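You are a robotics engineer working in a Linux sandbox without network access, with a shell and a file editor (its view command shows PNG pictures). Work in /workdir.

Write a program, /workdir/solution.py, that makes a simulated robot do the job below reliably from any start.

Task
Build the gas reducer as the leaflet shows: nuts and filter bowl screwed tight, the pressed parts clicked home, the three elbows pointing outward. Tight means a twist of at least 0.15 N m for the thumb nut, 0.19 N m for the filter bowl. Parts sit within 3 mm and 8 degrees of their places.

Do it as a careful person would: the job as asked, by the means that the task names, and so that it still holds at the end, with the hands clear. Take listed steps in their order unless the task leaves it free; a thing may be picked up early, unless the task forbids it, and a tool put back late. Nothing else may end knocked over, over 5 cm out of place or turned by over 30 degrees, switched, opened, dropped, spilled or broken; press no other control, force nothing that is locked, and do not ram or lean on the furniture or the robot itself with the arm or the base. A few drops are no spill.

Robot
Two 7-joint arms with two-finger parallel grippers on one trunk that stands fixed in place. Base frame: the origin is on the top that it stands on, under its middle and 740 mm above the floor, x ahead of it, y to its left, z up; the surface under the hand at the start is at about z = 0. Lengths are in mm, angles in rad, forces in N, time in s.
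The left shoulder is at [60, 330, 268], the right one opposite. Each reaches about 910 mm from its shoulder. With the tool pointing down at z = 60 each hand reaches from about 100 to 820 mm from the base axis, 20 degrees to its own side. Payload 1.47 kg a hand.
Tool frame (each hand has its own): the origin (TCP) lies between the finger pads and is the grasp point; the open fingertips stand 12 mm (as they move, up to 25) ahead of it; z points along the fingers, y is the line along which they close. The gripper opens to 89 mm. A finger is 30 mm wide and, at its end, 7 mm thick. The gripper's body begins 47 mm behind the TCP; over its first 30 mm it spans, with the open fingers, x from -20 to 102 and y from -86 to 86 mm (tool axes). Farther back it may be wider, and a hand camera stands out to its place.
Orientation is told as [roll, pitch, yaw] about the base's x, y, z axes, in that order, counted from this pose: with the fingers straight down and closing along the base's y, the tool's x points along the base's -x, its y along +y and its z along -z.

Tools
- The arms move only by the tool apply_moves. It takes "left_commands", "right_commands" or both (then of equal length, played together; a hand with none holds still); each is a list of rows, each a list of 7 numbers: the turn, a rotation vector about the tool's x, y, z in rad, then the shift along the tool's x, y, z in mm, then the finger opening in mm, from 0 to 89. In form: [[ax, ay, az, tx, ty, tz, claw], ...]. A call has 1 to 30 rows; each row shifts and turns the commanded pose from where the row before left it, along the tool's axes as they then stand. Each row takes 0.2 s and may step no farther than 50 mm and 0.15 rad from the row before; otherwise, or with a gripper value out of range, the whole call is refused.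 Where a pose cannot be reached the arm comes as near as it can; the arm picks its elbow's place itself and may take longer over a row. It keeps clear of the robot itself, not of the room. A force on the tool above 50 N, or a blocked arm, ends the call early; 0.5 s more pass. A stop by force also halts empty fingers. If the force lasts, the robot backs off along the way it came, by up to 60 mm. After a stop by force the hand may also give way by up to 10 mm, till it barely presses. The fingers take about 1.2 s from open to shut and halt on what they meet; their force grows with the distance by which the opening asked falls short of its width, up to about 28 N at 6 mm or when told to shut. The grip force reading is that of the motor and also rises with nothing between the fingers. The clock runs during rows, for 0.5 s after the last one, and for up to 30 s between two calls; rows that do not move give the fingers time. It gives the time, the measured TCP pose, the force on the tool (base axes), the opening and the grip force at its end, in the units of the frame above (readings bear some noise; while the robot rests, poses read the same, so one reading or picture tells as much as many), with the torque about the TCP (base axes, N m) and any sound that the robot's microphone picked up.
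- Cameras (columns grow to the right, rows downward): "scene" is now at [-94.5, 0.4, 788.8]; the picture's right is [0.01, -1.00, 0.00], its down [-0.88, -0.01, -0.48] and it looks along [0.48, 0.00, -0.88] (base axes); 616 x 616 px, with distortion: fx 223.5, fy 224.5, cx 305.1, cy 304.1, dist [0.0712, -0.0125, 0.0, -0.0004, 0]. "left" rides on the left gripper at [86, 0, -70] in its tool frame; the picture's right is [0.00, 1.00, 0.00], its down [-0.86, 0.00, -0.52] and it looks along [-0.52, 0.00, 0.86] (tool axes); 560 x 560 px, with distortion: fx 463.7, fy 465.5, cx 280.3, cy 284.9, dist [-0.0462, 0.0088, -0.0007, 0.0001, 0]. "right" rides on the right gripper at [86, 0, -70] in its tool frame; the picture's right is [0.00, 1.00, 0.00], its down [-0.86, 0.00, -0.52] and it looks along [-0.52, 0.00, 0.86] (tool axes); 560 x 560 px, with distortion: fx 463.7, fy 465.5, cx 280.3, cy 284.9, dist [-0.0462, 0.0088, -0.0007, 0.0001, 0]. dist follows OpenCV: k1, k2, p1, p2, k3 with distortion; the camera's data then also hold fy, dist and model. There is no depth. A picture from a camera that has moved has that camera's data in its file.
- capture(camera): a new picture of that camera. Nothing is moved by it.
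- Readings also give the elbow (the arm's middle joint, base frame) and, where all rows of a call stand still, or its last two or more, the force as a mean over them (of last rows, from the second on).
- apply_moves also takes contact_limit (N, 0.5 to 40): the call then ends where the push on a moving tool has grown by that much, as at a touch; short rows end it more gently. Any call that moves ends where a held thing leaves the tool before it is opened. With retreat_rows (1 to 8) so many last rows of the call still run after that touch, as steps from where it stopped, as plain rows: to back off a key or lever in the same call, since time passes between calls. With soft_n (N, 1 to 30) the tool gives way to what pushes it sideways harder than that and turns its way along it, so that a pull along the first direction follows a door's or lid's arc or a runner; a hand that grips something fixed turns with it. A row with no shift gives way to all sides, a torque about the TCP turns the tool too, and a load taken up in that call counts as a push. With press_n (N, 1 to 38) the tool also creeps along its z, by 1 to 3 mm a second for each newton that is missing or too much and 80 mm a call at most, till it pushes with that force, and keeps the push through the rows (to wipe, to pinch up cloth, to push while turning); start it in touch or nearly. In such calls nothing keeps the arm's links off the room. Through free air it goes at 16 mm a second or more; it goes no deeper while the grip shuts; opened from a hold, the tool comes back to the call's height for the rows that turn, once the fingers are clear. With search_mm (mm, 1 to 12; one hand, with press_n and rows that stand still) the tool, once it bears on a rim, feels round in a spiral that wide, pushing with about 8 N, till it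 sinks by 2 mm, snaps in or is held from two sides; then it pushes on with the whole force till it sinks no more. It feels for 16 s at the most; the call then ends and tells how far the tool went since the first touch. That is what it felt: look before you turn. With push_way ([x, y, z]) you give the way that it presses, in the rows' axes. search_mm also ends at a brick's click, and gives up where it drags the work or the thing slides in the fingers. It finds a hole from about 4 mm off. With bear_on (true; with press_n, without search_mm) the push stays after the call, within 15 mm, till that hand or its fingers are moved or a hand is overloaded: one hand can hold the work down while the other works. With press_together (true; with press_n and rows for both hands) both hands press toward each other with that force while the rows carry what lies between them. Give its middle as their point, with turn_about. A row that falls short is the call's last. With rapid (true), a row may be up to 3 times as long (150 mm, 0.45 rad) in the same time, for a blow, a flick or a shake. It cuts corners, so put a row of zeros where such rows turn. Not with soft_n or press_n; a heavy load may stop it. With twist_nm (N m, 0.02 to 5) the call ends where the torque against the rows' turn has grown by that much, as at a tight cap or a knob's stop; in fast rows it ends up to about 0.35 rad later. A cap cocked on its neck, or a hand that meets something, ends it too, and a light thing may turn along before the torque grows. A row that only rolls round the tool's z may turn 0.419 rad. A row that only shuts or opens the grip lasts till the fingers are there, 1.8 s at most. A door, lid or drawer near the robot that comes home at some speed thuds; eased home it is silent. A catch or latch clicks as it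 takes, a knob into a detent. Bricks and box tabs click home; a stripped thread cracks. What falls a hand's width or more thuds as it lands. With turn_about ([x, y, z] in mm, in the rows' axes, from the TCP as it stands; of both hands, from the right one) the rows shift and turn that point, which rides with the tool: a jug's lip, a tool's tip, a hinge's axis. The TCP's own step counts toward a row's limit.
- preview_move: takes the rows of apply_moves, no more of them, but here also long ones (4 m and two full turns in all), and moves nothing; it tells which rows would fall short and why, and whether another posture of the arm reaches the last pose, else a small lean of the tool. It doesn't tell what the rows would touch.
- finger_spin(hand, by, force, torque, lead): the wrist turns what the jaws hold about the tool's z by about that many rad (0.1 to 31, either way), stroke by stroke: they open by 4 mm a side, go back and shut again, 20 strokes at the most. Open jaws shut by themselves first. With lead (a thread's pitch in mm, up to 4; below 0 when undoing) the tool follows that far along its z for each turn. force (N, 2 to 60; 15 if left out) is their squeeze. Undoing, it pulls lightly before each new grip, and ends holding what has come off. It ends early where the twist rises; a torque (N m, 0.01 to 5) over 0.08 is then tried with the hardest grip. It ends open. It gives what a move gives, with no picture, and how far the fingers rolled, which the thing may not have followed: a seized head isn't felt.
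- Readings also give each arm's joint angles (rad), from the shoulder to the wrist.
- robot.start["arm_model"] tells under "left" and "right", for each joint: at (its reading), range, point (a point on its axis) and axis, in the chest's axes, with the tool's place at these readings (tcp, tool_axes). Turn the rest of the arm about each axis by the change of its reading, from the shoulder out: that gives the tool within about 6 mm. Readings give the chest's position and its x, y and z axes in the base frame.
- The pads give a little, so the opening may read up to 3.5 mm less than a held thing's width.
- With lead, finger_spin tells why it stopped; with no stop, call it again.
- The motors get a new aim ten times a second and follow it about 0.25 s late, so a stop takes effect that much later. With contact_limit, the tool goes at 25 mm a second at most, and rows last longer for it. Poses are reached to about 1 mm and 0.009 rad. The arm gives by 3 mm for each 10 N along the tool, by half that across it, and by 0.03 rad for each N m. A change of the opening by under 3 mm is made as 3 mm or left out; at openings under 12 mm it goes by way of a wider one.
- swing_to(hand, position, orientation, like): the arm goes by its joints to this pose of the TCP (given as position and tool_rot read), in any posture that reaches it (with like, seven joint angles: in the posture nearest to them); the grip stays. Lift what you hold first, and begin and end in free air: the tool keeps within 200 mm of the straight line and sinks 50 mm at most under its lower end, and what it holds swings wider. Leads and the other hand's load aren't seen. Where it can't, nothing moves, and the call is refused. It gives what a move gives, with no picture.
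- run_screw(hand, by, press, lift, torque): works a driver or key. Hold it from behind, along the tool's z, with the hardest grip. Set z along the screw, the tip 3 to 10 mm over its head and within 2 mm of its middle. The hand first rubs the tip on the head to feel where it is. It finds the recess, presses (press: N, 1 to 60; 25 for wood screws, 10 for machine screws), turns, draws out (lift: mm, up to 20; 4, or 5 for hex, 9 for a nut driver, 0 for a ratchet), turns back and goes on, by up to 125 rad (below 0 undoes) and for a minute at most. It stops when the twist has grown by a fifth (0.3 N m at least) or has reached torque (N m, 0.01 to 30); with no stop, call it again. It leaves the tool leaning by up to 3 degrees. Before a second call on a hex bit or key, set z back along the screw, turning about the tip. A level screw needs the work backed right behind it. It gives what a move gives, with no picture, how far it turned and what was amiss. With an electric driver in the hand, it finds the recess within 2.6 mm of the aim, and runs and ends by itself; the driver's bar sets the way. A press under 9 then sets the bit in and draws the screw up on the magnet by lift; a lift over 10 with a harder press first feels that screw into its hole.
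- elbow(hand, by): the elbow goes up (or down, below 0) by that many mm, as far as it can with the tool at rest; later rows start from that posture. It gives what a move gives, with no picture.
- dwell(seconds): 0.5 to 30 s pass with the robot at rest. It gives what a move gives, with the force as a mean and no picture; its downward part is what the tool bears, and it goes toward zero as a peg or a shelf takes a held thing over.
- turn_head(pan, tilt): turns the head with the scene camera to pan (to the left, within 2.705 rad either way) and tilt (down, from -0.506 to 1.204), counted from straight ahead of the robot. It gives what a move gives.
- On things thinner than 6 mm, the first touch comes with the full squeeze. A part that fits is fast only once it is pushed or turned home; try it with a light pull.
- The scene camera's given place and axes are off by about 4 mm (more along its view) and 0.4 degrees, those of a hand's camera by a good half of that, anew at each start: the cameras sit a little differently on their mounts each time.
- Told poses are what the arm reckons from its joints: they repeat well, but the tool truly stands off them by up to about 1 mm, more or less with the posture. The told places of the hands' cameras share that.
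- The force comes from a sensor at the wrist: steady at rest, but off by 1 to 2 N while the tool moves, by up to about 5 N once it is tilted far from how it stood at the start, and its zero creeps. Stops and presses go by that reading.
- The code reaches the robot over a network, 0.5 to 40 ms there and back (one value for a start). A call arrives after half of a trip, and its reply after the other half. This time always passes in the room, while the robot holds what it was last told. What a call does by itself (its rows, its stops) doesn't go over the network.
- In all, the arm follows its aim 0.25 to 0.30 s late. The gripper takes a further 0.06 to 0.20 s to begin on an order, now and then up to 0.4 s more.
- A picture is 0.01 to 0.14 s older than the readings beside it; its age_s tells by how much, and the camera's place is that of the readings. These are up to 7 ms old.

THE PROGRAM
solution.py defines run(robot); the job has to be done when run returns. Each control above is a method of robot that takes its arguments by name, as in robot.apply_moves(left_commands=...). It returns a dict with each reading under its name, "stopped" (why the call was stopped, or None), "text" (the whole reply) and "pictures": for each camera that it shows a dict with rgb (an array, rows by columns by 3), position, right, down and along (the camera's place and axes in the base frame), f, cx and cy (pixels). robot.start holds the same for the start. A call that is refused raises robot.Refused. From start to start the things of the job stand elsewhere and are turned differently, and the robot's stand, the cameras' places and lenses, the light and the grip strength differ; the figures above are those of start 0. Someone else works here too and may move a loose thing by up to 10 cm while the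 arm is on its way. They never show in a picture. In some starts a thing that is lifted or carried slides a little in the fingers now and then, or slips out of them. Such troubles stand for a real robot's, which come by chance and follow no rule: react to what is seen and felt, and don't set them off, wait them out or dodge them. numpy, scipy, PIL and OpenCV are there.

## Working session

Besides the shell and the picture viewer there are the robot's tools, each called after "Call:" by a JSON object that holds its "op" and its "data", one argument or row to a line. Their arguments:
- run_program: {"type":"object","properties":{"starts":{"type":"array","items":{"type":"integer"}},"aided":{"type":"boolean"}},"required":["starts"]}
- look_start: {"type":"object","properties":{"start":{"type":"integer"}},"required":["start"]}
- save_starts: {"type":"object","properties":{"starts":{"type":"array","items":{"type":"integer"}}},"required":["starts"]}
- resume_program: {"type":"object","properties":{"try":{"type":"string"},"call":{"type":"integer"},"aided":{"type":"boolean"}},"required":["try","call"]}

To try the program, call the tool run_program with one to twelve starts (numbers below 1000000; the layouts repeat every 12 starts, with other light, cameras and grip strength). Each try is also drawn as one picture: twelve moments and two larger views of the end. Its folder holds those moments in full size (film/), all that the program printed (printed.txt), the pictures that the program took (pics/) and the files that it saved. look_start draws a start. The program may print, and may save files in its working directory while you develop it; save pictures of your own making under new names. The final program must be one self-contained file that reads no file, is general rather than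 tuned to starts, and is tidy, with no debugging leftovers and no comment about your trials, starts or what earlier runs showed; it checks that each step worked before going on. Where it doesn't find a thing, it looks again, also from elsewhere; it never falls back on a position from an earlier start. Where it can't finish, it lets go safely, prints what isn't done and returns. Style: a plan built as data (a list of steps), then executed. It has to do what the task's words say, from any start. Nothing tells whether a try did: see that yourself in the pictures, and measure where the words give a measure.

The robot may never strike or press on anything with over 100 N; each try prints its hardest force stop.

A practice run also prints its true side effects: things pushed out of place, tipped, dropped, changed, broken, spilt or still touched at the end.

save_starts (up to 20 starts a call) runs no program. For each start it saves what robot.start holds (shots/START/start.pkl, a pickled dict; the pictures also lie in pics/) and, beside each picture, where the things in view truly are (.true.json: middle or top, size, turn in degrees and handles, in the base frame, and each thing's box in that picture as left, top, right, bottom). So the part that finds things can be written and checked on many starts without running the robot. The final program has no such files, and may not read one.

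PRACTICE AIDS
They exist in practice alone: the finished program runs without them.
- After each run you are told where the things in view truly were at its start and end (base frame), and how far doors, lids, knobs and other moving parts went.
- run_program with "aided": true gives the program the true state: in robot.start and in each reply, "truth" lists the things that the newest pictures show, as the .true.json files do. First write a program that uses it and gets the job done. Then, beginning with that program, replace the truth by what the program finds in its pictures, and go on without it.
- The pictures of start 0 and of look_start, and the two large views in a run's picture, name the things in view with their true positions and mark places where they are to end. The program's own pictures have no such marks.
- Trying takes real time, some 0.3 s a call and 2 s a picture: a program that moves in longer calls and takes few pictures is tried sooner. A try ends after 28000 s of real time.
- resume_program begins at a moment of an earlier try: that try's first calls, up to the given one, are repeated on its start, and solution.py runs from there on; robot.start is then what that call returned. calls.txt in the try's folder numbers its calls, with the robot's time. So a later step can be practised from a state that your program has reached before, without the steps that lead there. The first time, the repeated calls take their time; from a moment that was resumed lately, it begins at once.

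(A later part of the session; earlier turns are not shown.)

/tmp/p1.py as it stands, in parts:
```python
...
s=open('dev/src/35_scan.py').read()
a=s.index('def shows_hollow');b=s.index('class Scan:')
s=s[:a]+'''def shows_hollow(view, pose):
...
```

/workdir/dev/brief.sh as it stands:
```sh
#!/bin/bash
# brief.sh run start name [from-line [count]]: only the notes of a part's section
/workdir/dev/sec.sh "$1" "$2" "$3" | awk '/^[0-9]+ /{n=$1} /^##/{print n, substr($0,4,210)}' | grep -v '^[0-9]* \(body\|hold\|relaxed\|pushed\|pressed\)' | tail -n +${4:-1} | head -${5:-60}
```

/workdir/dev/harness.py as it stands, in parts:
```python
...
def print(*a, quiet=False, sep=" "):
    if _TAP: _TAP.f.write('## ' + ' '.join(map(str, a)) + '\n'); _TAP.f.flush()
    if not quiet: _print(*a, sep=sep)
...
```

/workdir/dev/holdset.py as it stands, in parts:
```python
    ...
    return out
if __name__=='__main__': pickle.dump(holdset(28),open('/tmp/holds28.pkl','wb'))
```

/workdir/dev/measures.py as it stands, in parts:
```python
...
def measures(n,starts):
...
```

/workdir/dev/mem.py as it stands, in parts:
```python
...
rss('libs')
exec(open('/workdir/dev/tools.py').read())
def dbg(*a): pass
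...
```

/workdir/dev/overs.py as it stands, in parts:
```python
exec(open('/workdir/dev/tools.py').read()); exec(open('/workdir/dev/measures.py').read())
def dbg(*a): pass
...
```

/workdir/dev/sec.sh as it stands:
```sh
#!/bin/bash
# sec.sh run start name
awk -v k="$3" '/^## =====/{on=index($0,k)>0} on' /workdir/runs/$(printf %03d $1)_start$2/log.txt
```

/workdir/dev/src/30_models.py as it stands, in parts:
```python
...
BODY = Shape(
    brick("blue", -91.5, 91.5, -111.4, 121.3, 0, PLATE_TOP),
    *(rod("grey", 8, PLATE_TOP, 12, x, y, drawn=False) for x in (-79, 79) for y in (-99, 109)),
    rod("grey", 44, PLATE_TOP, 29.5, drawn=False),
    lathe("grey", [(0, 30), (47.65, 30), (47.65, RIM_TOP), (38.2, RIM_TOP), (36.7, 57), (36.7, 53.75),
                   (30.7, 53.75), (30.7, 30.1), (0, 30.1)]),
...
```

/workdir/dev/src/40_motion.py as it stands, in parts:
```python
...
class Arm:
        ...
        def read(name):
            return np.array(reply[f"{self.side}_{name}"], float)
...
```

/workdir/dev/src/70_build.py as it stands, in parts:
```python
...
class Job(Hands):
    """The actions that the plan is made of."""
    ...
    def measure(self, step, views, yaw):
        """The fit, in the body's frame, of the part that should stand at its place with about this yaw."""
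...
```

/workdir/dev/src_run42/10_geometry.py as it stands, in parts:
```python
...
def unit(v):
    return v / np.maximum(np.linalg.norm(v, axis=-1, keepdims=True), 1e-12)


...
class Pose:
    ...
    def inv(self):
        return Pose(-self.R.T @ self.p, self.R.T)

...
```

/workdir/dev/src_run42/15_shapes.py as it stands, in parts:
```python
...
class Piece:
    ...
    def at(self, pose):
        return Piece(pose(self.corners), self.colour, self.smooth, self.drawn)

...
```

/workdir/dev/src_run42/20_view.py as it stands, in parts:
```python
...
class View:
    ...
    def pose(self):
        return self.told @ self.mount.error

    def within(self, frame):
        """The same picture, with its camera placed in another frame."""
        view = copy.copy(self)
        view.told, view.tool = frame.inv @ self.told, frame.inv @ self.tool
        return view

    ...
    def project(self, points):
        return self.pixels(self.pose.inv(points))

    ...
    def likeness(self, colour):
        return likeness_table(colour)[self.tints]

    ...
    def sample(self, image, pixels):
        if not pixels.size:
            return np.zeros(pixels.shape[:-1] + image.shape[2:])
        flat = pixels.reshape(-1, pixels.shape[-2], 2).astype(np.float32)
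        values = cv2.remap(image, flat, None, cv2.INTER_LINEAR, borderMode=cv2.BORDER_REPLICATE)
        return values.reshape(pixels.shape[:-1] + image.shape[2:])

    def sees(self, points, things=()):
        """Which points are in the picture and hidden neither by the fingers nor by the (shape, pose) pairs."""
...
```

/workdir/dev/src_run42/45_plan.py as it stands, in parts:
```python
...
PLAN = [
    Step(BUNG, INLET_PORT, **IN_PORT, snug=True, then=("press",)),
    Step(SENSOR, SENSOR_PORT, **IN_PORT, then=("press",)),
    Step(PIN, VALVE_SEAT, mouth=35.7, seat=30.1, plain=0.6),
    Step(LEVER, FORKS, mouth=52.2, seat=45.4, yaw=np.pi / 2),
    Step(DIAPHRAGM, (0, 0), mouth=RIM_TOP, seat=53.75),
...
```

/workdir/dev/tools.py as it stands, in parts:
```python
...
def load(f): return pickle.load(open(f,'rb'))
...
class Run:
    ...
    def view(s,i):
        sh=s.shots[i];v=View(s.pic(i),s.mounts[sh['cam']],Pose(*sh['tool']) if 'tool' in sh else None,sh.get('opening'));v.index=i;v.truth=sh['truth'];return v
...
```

View /tmp/a.png

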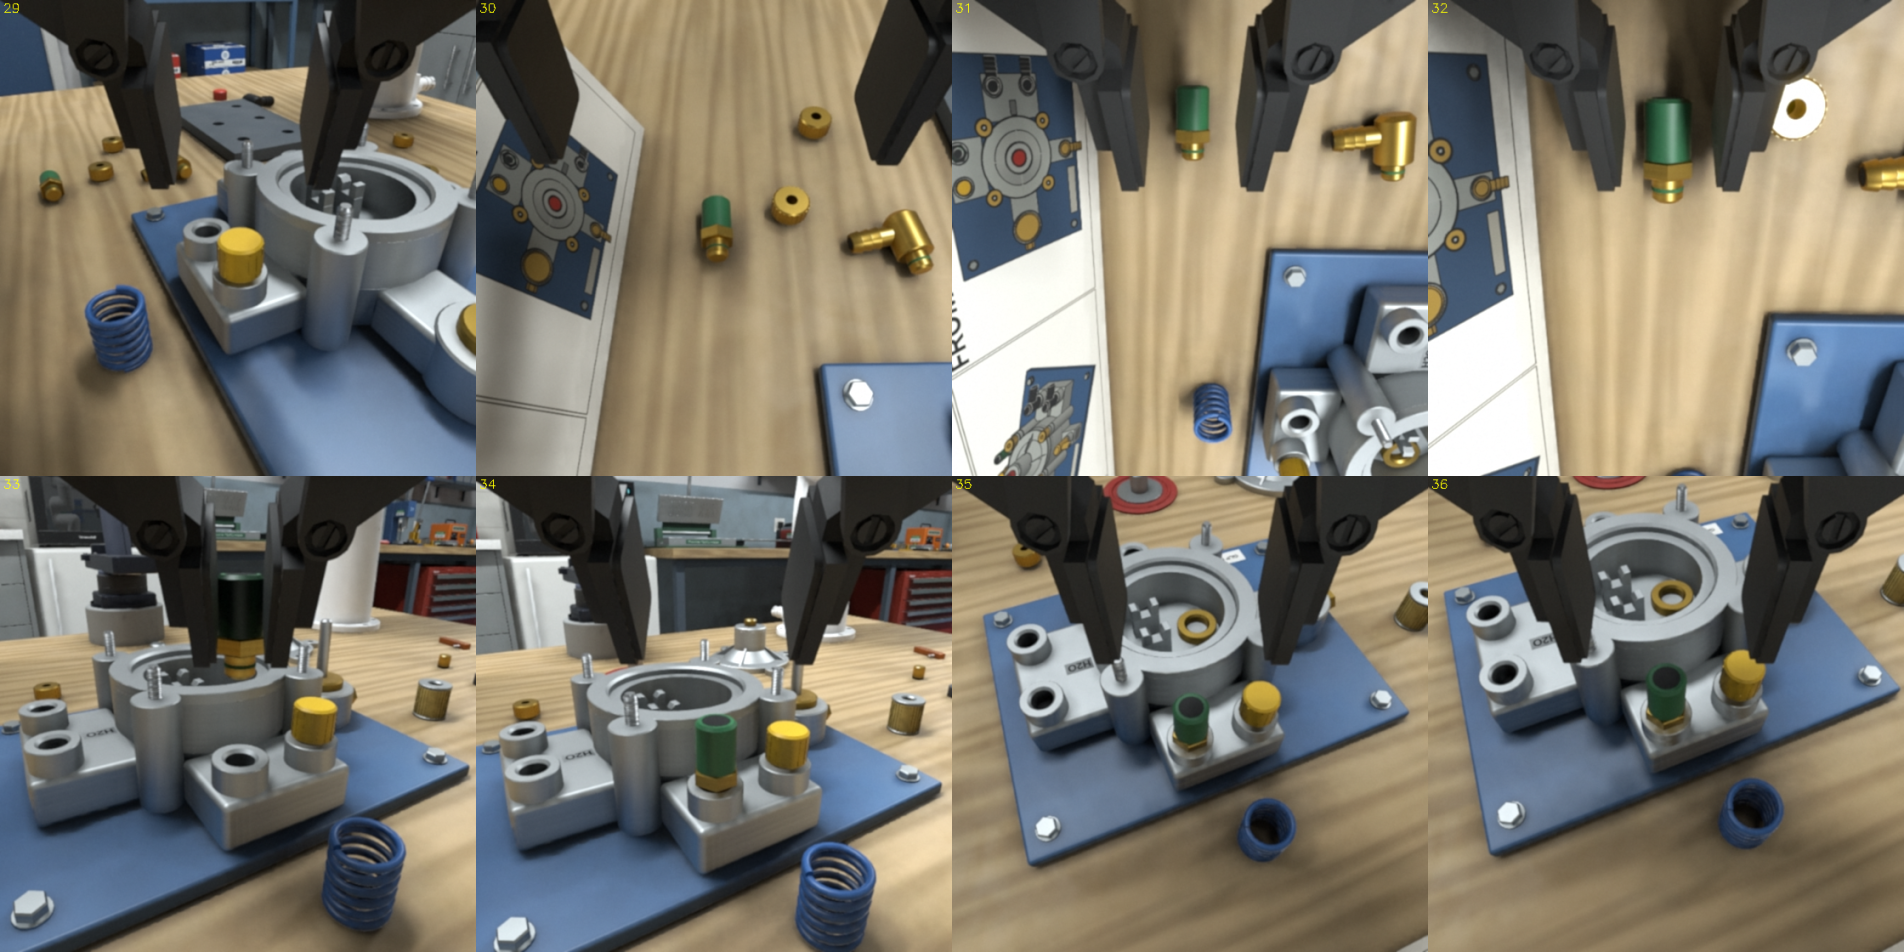

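```bash
cd /workdir; python3 - <<'E'
import glob,cv2,numpy as np
F=sorted(glob.glob('/workdir/runs/042_start106/pics/*.png'))[3:]
ims=[]
for i in range(39,45):
    im=cv2.imread(F[i])[::-1,::-1][100:400,130:430].copy(); im=cv2.resize(im,None,fx=2,fy=2,interpolation=cv2.INTER_CUBIC); cv2.putText(im,str(i),(3,14),0,.5,(0,255,255),1); ims.append(im)
cv2.imwrite('/tmp/a.png',np.vstack([np.hstack(ims[:3]),np.hstack(ims[3:])]))
E
for s in 84 85 86 87 88 89 90 91 92 93 94 95; do dev/brief.sh 37 $s "valve pin" | grep measure; done | cut -c1-90; grep -h -A12 "===== valve pin" runs/0[23]*/log.txt >/dev/null; python3 - <<'E'
import glob,re
for f in sorted(glob.glob('/workdir/runs/0[234]*/log.txt')):
    part=None;o=[]
    for l in open(f):
        if l.startswith('## ====='): part=l[9:].strip()
        if part=='valve pin' and l.startswith('## measure'): o.append(l.split()[2]+':'+l.split()[-2])
        if part=='valve pin' and l.startswith('## valve pin:'): o.append('<'+l[27:50].strip()+'>')
    if len(o)>1: print(f[14:25],*o)
E
```

```text
262 measure 1 [ 0.06  0.06 -0.89] [0.12 0.07] yaw 74.9 0.66 223
143 measure 1 [ 0.03 -0.04 -0.48] [0.12 0.01] yaw -0.1 0.76 223
183 measure 1 [-0.1   0.03 -0.46] [-0.01  0.04] yaw 0.1 0.91 231
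187 measure 1 [ 0.15 -0.06 -0.97] [ 0.11 -0.04] yaw -89.7 0.75 215
195 measure 1 [-0.23  0.   -0.04] [-0.2   0.05] yaw 0.1 0.83 233
189 measure 1 [-0.16 -0.03 -0.69] [-0.11 -0.01] yaw -44.6 0.7 215
242 measure 1 [ 0.1  -0.    0.07] [0.14 0.03] yaw -15.4 0.75 229
175 measure 1 [-0.21  0.    0.12] [-0.11  0.05] yaw -14.8 0.77 226
165 measure 1 [0.03 0.   0.16] [-0.04  0.01] yaw -0.4 0.82 225
194 measure 1 [ 0.03 -0.04 -0.66] [ 0.05 -0.02] yaw -90.1 0.83 217
184 measure 1 [-0.29 -0.02  0.07] [-0.22 -0.04] yaw 0.7 0.74 224
173 measure 1 [ 0.05 -0.04 -0.74] [ 0.07 -0.04] yaw -90.0 0.65 218
031_start3/ <> <does not go in> 1:0.85
031_start4/ <> <id not close on the val> 1:0.76
031_start6/ <> <id not close on the val> <is no longer where it> <id not close on the val> <is no longer where it> <ound for the valve pin>
031_start9/ <place> 1:0.4 2:0.45 3:0.45
034_start74 <> 1:0.82
034_start77 <place> 1:0.46 2:0.46 3:0.46 <does not show in its p> <ound for the valve pin> 1:0.83
034_start78 <> 1:0.78
034_start81 <> 1:0.72
```

View /tmp/a.png

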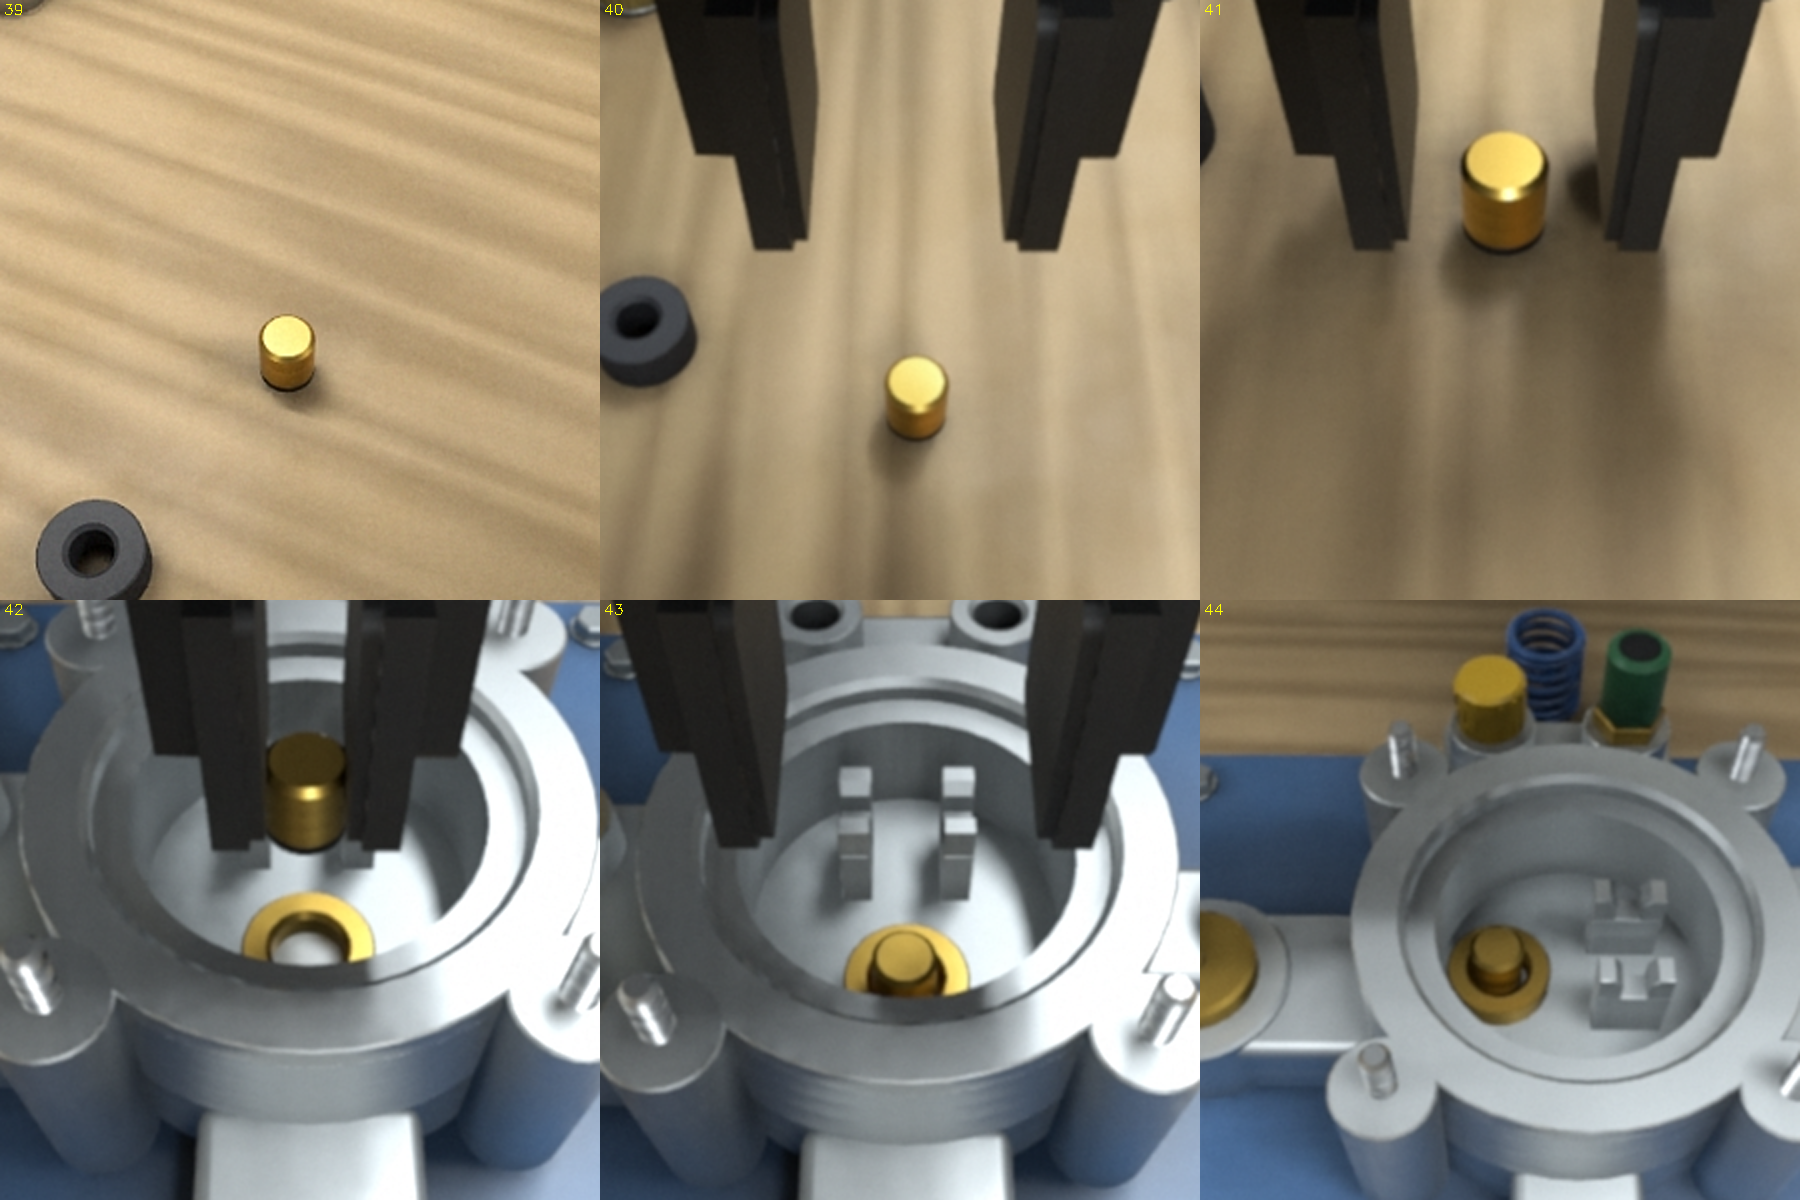

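```bash
cd /workdir; python3 - <<'E'
import glob,re,collections,numpy as np
D=collections.defaultdict(list)
for f in sorted(glob.glob('/workdir/runs/0[34]*/log.txt')+glob.glob('/workdir/runs/028*/log.txt')):
    if f[14:17] in('031','032','034','035'): continue
    part=None
    for l in open(f):
        if l.startswith('## ====='): part=l[9:].strip()
        if l.startswith('## measure'): D[part].append((float(l.split()[-2]),int(l.split()[2])))
for k,v in D.items(): print(k,len(v),sorted(v)[:7],np.median([a for a,_ in v]))
E
cat > dev/hues.py <<'E'
exec(open('/workdir/dev/tools.py').read()); exec(open('/workdir/dev/measures.py').read())
def dbg(*a): pass
def hue(view, shape, pose, others):
    points, normals, colours, areas = shape.patches
    areas = areas * (unit(pose.inv(view.pose.p) - points) * normals).sum(1)
    shown = areas > 0
    shown[shown] = view.sees(pose(points[shown]), [(shape, pose), *others])
    pixels = view.project(pose(points[shown]))
    g = sum(view.sample(view.likeness(name), pixels) * (colours[shown] == k) for k, name in enumerate(shape.palette))
    return float(g @ areas[shown]) / max(1,areas[shown].sum())
if __name__=='__main__':
  n=int(sys.argv[1]); M=measures(n,list(map(int,sys.argv[2].split(',')))); R={}; out={}; prev=None
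  for m in M:
    st=PLAN[m['k']]
    r=R.get(m['start']) or Run(n,m['start']); R={m['start']:r}
    j=Job.__new__(Job); j.built={d:d.at(d.seat) for d in PLAN[:m['k']]}; j.upset=set()
    others=[(BODY,Pose())]+[(d.kind.shape,p) for d,p in j.built.items()]
    if m['after']=='set':
      for tag,mm in (('there',m),('absent',prev)):
        if mm and mm['start']==m['start']:
            v=r.view(mm['shot']).within(mm['body']); f=j.measure(st,[v],st.yaw+m['yaw']/57.3)
            if f.shown>50: out.setdefault((st.kind.name,tag),[]).append(f"{f.score:.2f}/{hue(v,st.kind.shape,f.pose,others):.2f}".replace('0.','.'))
    prev=m
  pickle.dump(out,open(sys.argv[3],'wb'))
E
(python3 dev/hues.py 37 84,85,86,87,88 /tmp/o1 & python3 dev/hues.py 37 90,91,92,93,94,95 /tmp/o2; wait); python3 -c "
import pickle
a,b=[pickle.load(open(f,'rb')) for f in('/tmp/o1','/tmp/o2')]
for k in sorted(a): print(*k,*sorted(a[k]+b.get(k,[]),key=lambda s:float(s.split('/')[1]),reverse=k[1]=='absent')[:11])"
```

```text
inlet bung 45 [(0.63, 1), (0.63, 1), (0.67, 1), (0.67, 1), (0.68, 1), (0.69, 1), (0.72, 1)] 0.78
temperature sensor 68 [(0.62, 1), (0.67, 1), (0.67, 1), (0.68, 1), (0.68, 1), (0.69, 1), (0.69, 1)] 0.76
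valve pin 34 [(0.64, 1), (0.65, 1), (0.66, 1), (0.66, 1), (0.66, 1), (0.7, 1), (0.7, 1)] 0.785
valve lever 35 [(0.62, 1), (0.65, 2), (0.68, 1), (0.69, 1), (0.7, 1), (0.72, 1), (0.72, 1)] 0.77
diaphragm 34 [(0.66, 1), (0.68, 1), (0.68, 1), (0.69, 1), (0.72, 1), (0.72, 1), (0.74, 1)] 0.81
main spring 38 [(0.54, 1), (0.54, 3), (0.56, 1), (0.59, 1), (0.59, 2), (0.61, 1), (0.61, 1)] 0.78
spring seat 33 [(0.62, 1), (0.65, 1), (0.69, 1), (0.74, 1), (0.74, 1), (0.76, 1), (0.76, 1)] 0.83
cover 34 [(0.42, 1), (0.45, 2), (0.58, 1), (0.61, 1), (0.63, 1), (0.63, 1), (0.64, 1)] 0.68
thumb nut 269 [(0.17, 1), (0.21, 1), (0.22, 2), (0.23, 3), (0.28, 3), (0.31, 2), (0.69, 1)] 0.87
adjuster cap 60 [(0.7, 1), (0.7, 1), (0.7, 1), (0.7, 1), (0.72, 1), (0.73, 1), (0.73, 1)] 0.79
filter element 31 [(0.68, 1), (0.69, 1), (0.7, 1), (0.71, 1), (0.72, 1), (0.72, 1), (0.73, 1)] 0.75
ring magnet 31 [(0.58, 1), (0.63, 1), (0.63, 1), (0.64, 1), (0.68, 1), (0.68, 1), (0.68, 1)] 0.76
filter bowl 62 [(0.76, 1), (0.8, 1), (0.8, 1), (0.8, 1), (0.81, 1), (0.81, 1), (0.81, 1)] 0.855
gas elbow 89 [(0.55, 2), (0.6, 1), (0.62, 1), (0.62, 1), (0.62, 1), (0.62, 1), (0.62, 1)] 0.73
water elbow 169 [(0.5, 1), (0.58, 1), (0.59, 1), (0.6, 1), (0.61, 1), (0.61, 1), (0.61, 1)] 0.69
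adjuster cap absent .19/.00 .27/.00 .09/.00 .15/.00 .20/.00 .27/.00 .22/.00 .18/.00 .18/.00
adjuster cap there .72/.66 .70/.83 .80/.86 .79/.87 .81/.87 .79/.88 .81/.90 .86/.91 .75/.91 .87/.92 .76/.93
cover absent .28/.60 .28/.59 .23/.58 .24/.58 .28/.58 .31/.58 .28/.58 .25/.57 .26/.56 .27/.54 .28/.50
cover there .69/.96 .66/.97 .71/.97 .60/.98 .71/.98 .69/.98 .69/.98 .69/.98 .65/.98 .68/.98 .65/.98
diaphragm absent .33/.32 .37/.32 .32/.30 .30/.27 .43/.20 .49/.20 .49/.20 .38/.19 .50/.19 .37/.17 .34/.16
diaphragm there .77/.83 .75/.84 .84/.85 .87/.88 .75/.88 .87/.89 .81/.89 .83/.91 .80/.91 .83/.91 .68/.92
filter bowl absent .20/.25 .22/.24 .26/.22 .28/.20 .22/.20 .33/.20 .21/.20 .20/.19 .23/.19 .23/.19 .23/.14
filter bowl there .88/.57 .86/.59 .83/.59 .86/.59 .84/.60 .84/.60 .82/.63 .85/.66 .84/.68 .88/.89 .95/.90
filter element absent .40/.54 .27/.53 .33/.47 .32/.46 .25/.45 .31/.45 .23/.41 .40/.33 .37/.24 .55/.00 .66/.00
filter element there .82/.79 .74/.79 .74/.81 .74/.83 .74/.86 .74/.87 .76/.87 .71/.87 .69/.87 .70/.88 .80/.88
gas elbow absent .29/.17 .10/.17 .16/.15 .22/.13 .10/.13 .09/.12 .12/.12 .16/.10 .04/.08 .02/.05 .04/.03
gas elbow there .77/.67 .71/.68 .65/.69 .73/.72 .69/.72 .72/.72 .71/.73 .76/.74 .70/.75 .72/.75 .73/.76
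inlet bung absent .84/.74
inlet bung there .72/.04 .82/.05 .80/.06 .90/.25 .79/.45 .86/.52 .78/.61 .79/.62 .75/.63 .81/.66 .72/.70
main spring absent .21/.07 .21/.01 .33/.01 .17/.00 .18/.00 .19/.00 .23/.00 .23/.00 .21/.00 .21/.00 .18/.00
main spring there .81/.69 .71/.72 .61/.73 .89/.74 .73/.77 .79/.78 .72/.78 .74/.79 .83/.79 .91/.81 .83/.85
ring magnet absent .24/.44 .32/.31 .16/.27 .22/.20 .28/.18 .25/.18 .26/.17 .29/.16 .31/.15 .33/.15 .31/.14
ring magnet there .83/.85 .68/.87 .68/.87 .84/.89 .82/.90 .58/.93 .86/.93 .82/.94 .82/.94 .85/.95 .79/.96
spring seat absent .31/.30 .36/.29 .30/.26 .35/.23 .35/.14 .30/.11 .35/.11 .42/.08 .46/.03 .36/.01 .44/.01
spring seat there .84/.59 .79/.63 .65/.72 .89/.73 .73/.76 .77/.77 .76/.78 .85/.79 .82/.79 .83/.79 .84/.81
temperature sensor absent .21/.11 .47/.08 .38/.08 .37/.08 .22/.06 .19/.05 .26/.05 .39/.05 .32/.05 .19/.04 .25/.03
temperature sensor there .70/.56 .78/.64 .79/.65 .81/.65 .78/.65 .69/.65 .74/.66 .82/.66 .76/.68 .80/.69 .78/.72
thumb nut absent .52/.80 .25/.79 .23/.76 .12/.65 .19/.44 .16/.38 .27/.37 .21/.37 .18/.34 .19/.33 .57/.32
thumb nut there .71/.50 .92/.61 .86/.63 .74/.64 .90/.66 .78/.69 .87/.69 .80/.70 .82/.71 .87/.71 .88/.71
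valve lever absent .34/.24 .43/.24 .32/.22 .35/.20 .34/.20 .30/.19 .46/.19 .38/.19 .33/.19 .42/.15 .45/.13
valve lever there .72/.85 .88/.87 .75/.87 .82/.88 .82/.89 .78/.92 .72/.93 .79/.94 .80/.94 .78/.94 .80/.98
valve pin absent .46/.70 .50/.70 .42/.67 .40/.62 .40/.62 .43/.58 .36/.51
valve pin there .63/.73 .82/.74 .74/.74 .82/.76 .76/.77 .75/.78 .83/.79 .90/.80 .75/.80 .77/.81 .66/.82
water elbow absent .17/.29 .19/.16 .16/.14 .16/.13 .21/.13 .16/.13 .19/.13 .12/.12 .16/.09 .20/.09 .15/.08
water elbow there .63/.74 .65/.75 .69/.75 .69/.76 .71/.77 .73/.77 .71/.77 .74/.78 .65/.78 .65/.78 .65/.78
```

```bash
cd /workdir; ls; ls dev dev/src; wc -l dev/src/*; free -m; ls runs | tail -15
```

```text
__pycache__
dev
pics
runs
shots
solution.py
start0
dev:
base0.py
brief.sh
build.sh
cal0.pkl
cal0z.pkl
ctx.py
dry.py
dryrests.py
drytight.py
e1.py
e10.py
e11.py
e12.py
e13.py
e14.py
e15.py
e16.py
e17.py
e2.py
e3.py
e4.py
e5.py
e6.py
e7.py
e8.py
e9.py
faults.py
final.py
fitbody.py
fitparts.py
flips.py
harness.py
holds.py
holdset.py
hues.py
hunts.py
idset.py
measures.py
mem.py
mkstate.py
mont.py
overs.py
pickset.py
presses.py
remeasure.py
searches.py
sec.sh
slips.py
src
src_run23
src_run30b
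src_run34
src_run37
src_run42
studies.py
sub.py
testscan.py
tools.py

dev/src:
00_head.py
10_geometry.py
15_shapes.py
20_view.py
30_models.py
35_scan.py
40_motion.py
45_plan.py
50_bench.py
60_job.py
70_build.py
    14 dev/src/00_head.py
    98 dev/src/10_geometry.py
   170 dev/src/15_shapes.py
   245 dev/src/20_view.py
   162 dev/src/30_models.py
   328 dev/src/35_scan.py
   346 dev/src/40_motion.py
    54 dev/src/45_plan.py
   295 dev/src/50_bench.py
   454 dev/src/60_job.py
   310 dev/src/70_build.py
  2476 total
               total        used        free      shared  buff/cache   available
Mem:            3984         356        3305          13         552        3628
Swap:              0           0           0
040_start94
041_start82
041_start94
042_start100
042_start101
042_start102
042_start103
042_start104
042_start105
042_start106
042_start107
042_start96
042_start97
042_start98
042_start99
```

```bash
cd /workdir; cat dev/src/70_build*
```

```text
# ---------------------------------------------------------------- building

class Job(Hands):
    """The actions that the plan is made of."""

    def __init__(self, robot):
        super().__init__(robot)
        self.last_seen = None  # where to begin looking for the part in work
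        self.astray = None  # that part, if it has just been seen to lie otherwise than it should

    @property
    def clicked(self):
        """Whether the part in work has been heard to snap home."""
        return any(arm.clicks for arm in self.arms)

    def prepare(self):
        self.find_fixtures()
        views = [view for arm in self.arms for view in self.calibrate(arm)]
        guesses = [self.fixtures[LEAFLET].shifted((x, y, 0)) for x in (-8, 4) for y in (-12, 0, 12)]
        found = best_fit(fit(LEAFLET, guess, views, (10, 10, 0, 0, 0, 0.03), (25, 15, 8, 4, 2)) for guess in guesses)
        dbg('leaflet', found.pose.p, found.pose.p - self.fixtures[LEAFLET].p, round(found.score, 2), round(found.shown))
        if found.score > 0.42 and found.shown > 400:
            self.fixtures[LEAFLET] = found.pose
        self.survey(self.body((-60, 0, 0)), 380, lambda: not any(map(self.lacking, KINDS)))
        self.laid_out = list(self.loose)

    def sight_body(self, arm, view):
        """Corrects the body's place as this camera sees it from here."""
        others = self.assembly() + ([(arm.load.kind.shape, arm.pose @ arm.load.pose)] if arm.load else [])
        found = fit(BODY, self.body, [view], (2, 2, 0.7, 0, 0, 0.01), (8, 5, 3, 2), others)
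        dbg('body', found.pose.p, round(found.pose.yaw, 4), round(found.score, 2), round(found.shown))
        if found.score > 0.35 and found.shown > 400:
            self.fixtures[BODY] = found.pose

    def top_near(self, step):
        """The height of the tallest thing over which the step's part comes down."""
        tops = [step.mouth]
        for shape, pose in [(BODY, Pose())] + [(done.kind.shape, pose) for done, pose in self.built.items()]:
            points = pose(shape.balls[:, :3])
            tops += list(points[np.linalg.norm(points[:, :2] - step.place, axis=1) < step.kind.shape.radius + 8, 2])
        return max(tops)

    def aims(self, step, pose):
        """The priced poses in which a part that now lies like this may be let go, the rise over them and the tilts."""
        kind = step.kind
        if "point" in step.then:
            turns = [(abs(yaw) + bool(yaw), yaw) for yaw in np.arange(-3, 4) / 3]
        else:
            turns = [(0, yaw + (0 if kind.folds else pose.yaw)) for yaw in yaws(kind.folds or 24)]
        height = step.seat + step.proud
        if pose.axis[2] < 0.9:
            height = max(height, step.mouth - 5)
        goals = [(price, self.body @ step.at(height, yaw)) for price, yaw in turns]
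        return goals, max(self.top_near(step) + 16, TRAVEL_HEIGHT) - height, (0.0,) if kind in UPRIGHT_ONLY else TILTS

    def held_at(self, arm):
        """Where the held part's underside is, in the body's frame."""
        if not arm.load:
            raise Trouble("the part left the fingers on its way in")
        return (self.body.inv @ arm.pose @ arm.load.pose).p

    def insert(self, step, move):
        """Brings the held part over its place and feels it in."""
        arm, wanted, rest = move.arm, self.body.inv @ move.goal, step.seat + step.proud
        for _ in range(3):
            self.sight_body(arm, self.bring(arm, self.body @ wanted, move.rise))
            tool = self.body @ wanted @ arm.load.pose.inv
            if room_to_open(tool, arm.width, 0, self.things()) < -0.5:
                raise Trouble(f"the {step.kind.name} sits askew in the fingers")
            arm.line(tool.raised(move.rise - 2))
            arm.line(tool.raised(self.top_near(step) + 3 - wanted.p[2]), step=10, rest=2)
            stopped = arm.feel(tool.raised(rest - 3.5 - wanted.p[2]))
            dbg('touch', stopped, (self.body.inv @ arm.pose @ arm.load.pose).p - step.at(rest).p if arm.load else None)
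            for leeway in (step.leeway, 1.3, 1.3):
                before = self.held_at(arm)[2]
                if not stopped or before < rest + leeway or step.snug:
                    break
                arm.send(arm.still(4), press_n=6, search_mm=4, push_way=(-arm.pose.R[2]).tolist())
                dbg('search', (self.body.inv @ arm.pose @ arm.load.pose).p - step.at(rest).p if arm.load else None)
                if self.held_at(arm)[2] > before - 2 or arm.overloaded:
                    break
            for force in (5, 10, 15, 20, 25, 30, 35) if step.snug else ():
                if step.seat < self.held_at(arm)[2] < step.mouth + 1 - force / 8 and not arm.clicks:
                    arm.push(force)
                    dbg('pushed', force, (self.body.inv @ arm.pose @ arm.load.pose).p - step.at(rest).p if arm.load else None, arm.force, arm.clicks)
            entered = self.held_at(arm)[2] < max(rest + 1.5, rest + step.leeway, step.mouth - 3)
            arm.relax()
            dbg('relaxed', (self.body.inv @ arm.pose @ arm.load.pose).p - step.at(rest).p if arm.load else None, arm.force - arm.unloaded)
            if norm(self.held_at(arm)[:2] - step.place) < (5 if arm.pose.axis[2] < -0.99 else 8) and entered:
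                return
            self.carry(arm, straight(arm.aim, Pose((*arm.aim.p[:2], tool.p[2] + move.rise), arm.aim.R), step=10))
        raise Trouble(f"the {step.kind.name} does not go in")

    def measure(self, step, views, yaw):
        """The fit, in the body's frame, of the part that should stand at its place with about this yaw."""
        shape, spin = step.kind.shape, 0.1 * bool(step.kind.folds)
        others = [(BODY, Pose())] + [(done.kind.shape, pose) for done, pose in self.built.items() if done is not step]

        def best(guesses, shift=0.3, tilt=0.015):
            return best_fit(fit(shape, guess, views, (shift, shift, 1.5, tilt, tilt, spin), (7, 5, 3, 2), others,
                                pivot=shape.middle * EZ) for guess in guesses)

        if spin:
            turns = yaw + np.arange(-5, 6) * 0.07
            yaw = best(flat_pose(*step.place, step.seat + step.proud / 2, angle) for angle in turns).pose.yaw
        upright = [flat_pose(*step.place, step.seat + rise, yaw) for rise in np.arange(0, step.proud + 6, 2.5)]
        found = best(upright)
        if found.score < 0.6:
            leaning = [pose.turned(toward(way) * 0.18, pose.p) for pose in upright[::2] for way in yaws(6)]
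            askew = best(upright + leaning * (len(views) > 1), 1.5, 0.08)
            found = askew if askew.score > found.score + 0.06 else found
        if step.kind in self.upset and not (spin or step.kind.reversible):
            over = best(map(step.kind.turned_over, upright), 1.5)
            found = over if over.score > found.score + 0.08 else found
        dbg('measure', len(views), found.pose.p - step.at(step.seat).p, found.pose.axis[:2] * 57.3, 'yaw', round(wrap(found.pose.yaw - step.yaw) * 57.3, 1), round(found.score, 2), round(found.shown))
        return found

    def examine(self, arm, step):
        """Makes sure that the step's part stands in its place, looking from other sides where in doubt."""
        pose, view, views = self.built[step], arm.look(), []
        for turned in (None, 1.6, -3.2):
            if turned:
                top = self.body(step.at(max(pose.p[2] + 2 * step.kind.shape.half[2], step.mouth) + 2).p)
                view = self.watch(top, 200, along=[arm.pose.yaw + turned], arms=[arm]) or view
            self.sight_body(arm, view)
            views.append(view.within(self.body))
            found = self.measure(step, views, pose.yaw)
            if found.score > step.plain and step.admits(found.pose):
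                self.built[step] = found.pose
                return
        del self.built[step]
        if found.score > step.plain:
            self.astray = Part(step.kind, self.body @ found.pose, whole=False, view=view)
            self.loose.append(self.astray)
            raise Trouble(f"the {step.kind.name} stands askew")
        raise Trouble(f"the {step.kind.name} does not show in its place")

    def fetch(self, step):
        """Finds the step's part and takes it in a grip that suits its place, laying it differently first if need be."""
        aims = partial(self.aims, step)
        for laid in range(7):
            part, self.astray = self.astray or self.seek(step.kind, self.last_seen), None
            self.last_seen = part.middle
            for arm in self.busy:
                if arm.drift > 1.3:
                    self.park(arm)
            move = self.choose(part, *aims(part.pose), easy=laid < 2)
            detour = None if move else self.detour(part, aims)
            move = move or detour or self.choose(part, *aims(part.pose))
            if not move:
                self.nudge_clear(part)
            elif not self.pick(part, move):
                self.astray = part
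            elif detour:
                self.last_seen = move.goal.p
                self.set_down(move.arm, move.goal)
            else:
                return move
        raise Trouble(f"no grip was found for the {step.kind.name}")

    def set_in(self, step):
        move = self.fetch(step)
        for arm in self.arms:
            arm.clicks = 0
        try:
            self.insert(step, move)
            left_at = self.let_go(move.arm).pose
        except Trouble as trouble:
            if move.arm.load or norm((move.arm.pose.p - move.goal.p)[:2]) > 40:
                raise
            print(f"{step.kind.name}: {trouble} over its place")
            left_at = move.goal
            move.arm.rise(max(3.0, move.goal.p[2] + move.rise + 35 - move.arm.pose.p[2]))
            move.arm.grip(move.grasp.pinch.width + 29)
        self.built[step] = self.body.inv @ left_at
        self.examine(move.arm, step)

    def attend(self, step, sweeps):
        """Stands over the handiest of the sweeps, given in the body's frame, and looks at the body from there."""
        arm, sweep = self.stand_over(sweeps, step, self.body)
        self.sight_body(arm, arm.look())
        arm.grip(sweep.opening)
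        return arm, sweep

    def straddle(self, step, sweeps):
        """Lowers the open fingers round the step's part, to the start of the handiest of the sweeps."""
        arm, sweep = self.attend(step, sweeps)
        tool = self.body @ sweep.tools[0]
        arm.line(tool.raised(30))
        if arm.line(tool, rest=2, contact_limit=5)["stopped"]:
            raise Trouble(f"the fingers met something beside the {step.kind.name}")
        return arm, sweep

    def turnings(self, step):
        """Ways to turn an elbow in its port outward, wholly or in part."""
        height, error = self.built[step].p[2], wrap(self.built[step].yaw - step.yaw)
        shares = (0, 0.3, 0.5, 0.7) if abs(error) > 0.4 else (0,)
        for pinch, yaw, aside, left in itertools.product(step.kind.pinches[:2], yaws(2), (0, 6, -6, 10, -10), shares):
            hold = grasp_at(Pose(), pinch, yaw, 0.0, aside).tool
            yield Sweep([step.at(height, angle) @ hold for angle in np.linspace(error, error * left, 8)],
                        pinch.width + 7, 6 * left + abs(aside) / 10 + 2 * step.kind.pinches.index(pinch))

    def point(self, step):
        """Turns an elbow in its port till it points outward."""
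        for _ in range(6):
            if abs(wrap(self.built[step].yaw - step.yaw)) < (0.13 if self.clicked else 0.05):
                return
            if self.clicked:
                break
            arm, sweep = self.straddle(step, self.turnings(step))
            arm.grip(sweep.opening - 11)
            arm.send(arm.rows(through([arm.aim] + [self.body @ tool for tool in sweep.tools[1:]])) + arm.still(2))
            arm.load = Part(step.kind, sweep.tools[0].inv @ self.built.pop(step))
            self.built[step] = self.body.inv @ self.let_go(arm).pose
            self.examine(arm, step)
        raise Trouble(f"the {step.kind.name} does not turn to point outward")

    def press(self, step):
        """Presses on the part's top with the shut fingers, harder and harder, till it clicks."""
        if self.clicked:
            return
        top = self.built[step]((0, 0, 2 * step.kind.shape.half[2])) + EZ * tip_reach(0)
        to_go = max(0.5, self.built[step].p[2] - step.seat)
        arm, sweep = self.attend(step, [Sweep([Pose(top - EZ * down, attitude(yaw)) for down in (0, to_go)], 0)
                                        for yaw in yaws(16)])
        tool = self.body @ sweep.tools[0]
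        arm.line(tool.raised(6), step=15, rest=2)
        arm.feel(tool.raised(-5))
        dbg('top', round(self.body.inv(arm.pose.p)[2] - tip_reach(0) - 2 * step.kind.shape.half[2] - step.seat, 2))
        for force in (12, 18, 24, 29, 34, 38, 38):
            if not arm.clicks:
                arm.push(force)
                dbg('pressed', force, round(self.body.inv(arm.pose.p)[2] - tip_reach(0) - 2 * step.kind.shape.half[2] - step.seat, 2), arm.force, arm.clicks)
        if arm.clicks:
            arm.push(15)
        arm.relax()
        arm.line(tool.raised(25), step=10, rest=2)
        arm.grip(50)
        self.examine(arm, step)
        if not arm.clicks:
            raise Trouble(f"the {step.kind.name} did not click")

    def screw(self, step):
        """Runs a nut or the bowl down its thread and tightens it."""
        pinch, height = step.kind.pinches[0], self.built[step].p[2]
        to_go, tight = height - step.seat, 0
        arm, sweep = self.straddle(step, [Sweep([grasp.tool, grasp.tool.raised(-to_go)], pinch.width + 9)
                                          for grasp in grasps([pinch], step.at(height), [0.0])])
        seated = sweep.tools[-1]
        for _ in range(6):
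            reply = arm.note(self.robot.finger_spin(hand=arm.side, by=25, force=20, lead=step.pitch,
                                                    torque=step.torque * TORQUE_MARGIN))
            dbg('spun', self.body.inv(arm.pose.p) - seated.p, reply.get('fingers rolled'), reply['stopped'])
            to_go = max(0.0, to_go - step.pitch * reply["fingers rolled"] / (2 * np.pi))
            tight = tight + 1 if "torque" in (reply["stopped"] or "") else 0
            if tight == 2:
                break
            arm.line(self.body @ seated.raised(to_go), rest=2)
        arm.rise(50, rest=3)
        self.examine(arm, step)
        if tight < 2 or self.built[step].p[2] > step.seat + 2.2:
            raise Trouble(f"the {step.kind.name} did not come tight on its seat")

    def recover(self):
        """Frees the hands after something has gone wrong."""
        for arm in self.busy:
            self.last_seen = arm.pose.p * (1, 1, 0)
            self.withdraw(arm)
            if arm.load:
                self.put_aside(arm)

    def carry_out(self, step):
        """Does one step of the plan, trying again where it can; tells whether it is done."""
        self.last_seen, self.tried = self.body(step.at(0).p), []
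        for attempt in range(ATTEMPTS):
            try:
                dbg('=====', step.kind.name)
                if attempt:
                    self.recover()
                for arm in self.busy:
                    if arm.drift > 1.3 or attempt > 2:
                        self.park(arm)
                if step not in self.built:
                    self.set_in(step)
                for action in step.then:
                    getattr(self, action)(step)
                return True
            except (Trouble, self.robot.Refused) as trouble:
                print(f"{step.kind.name}: {trouble}")
                self.upset.add(step.kind)
        return False

    def stand_back(self):
        for action in (self.recover, *(lambda arm=arm: self.park(arm) for arm in self.busy)):
            try:
                action()
            except (Trouble, self.robot.Refused) as trouble:
                print(trouble)


def run(robot):
    job, to_do = Job(robot), list(PLAN)
    try:
        job.prepare()
        while to_do and job.carry_out(to_do[0]):
            to_do.pop(0)
    except (Trouble, robot.Refused) as trouble:
        print(trouble)
    job.stand_back()
    print("Not done: " + ", ".join(step.kind.name for step in to_do) if to_do else "The gas reducer is built.")
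```

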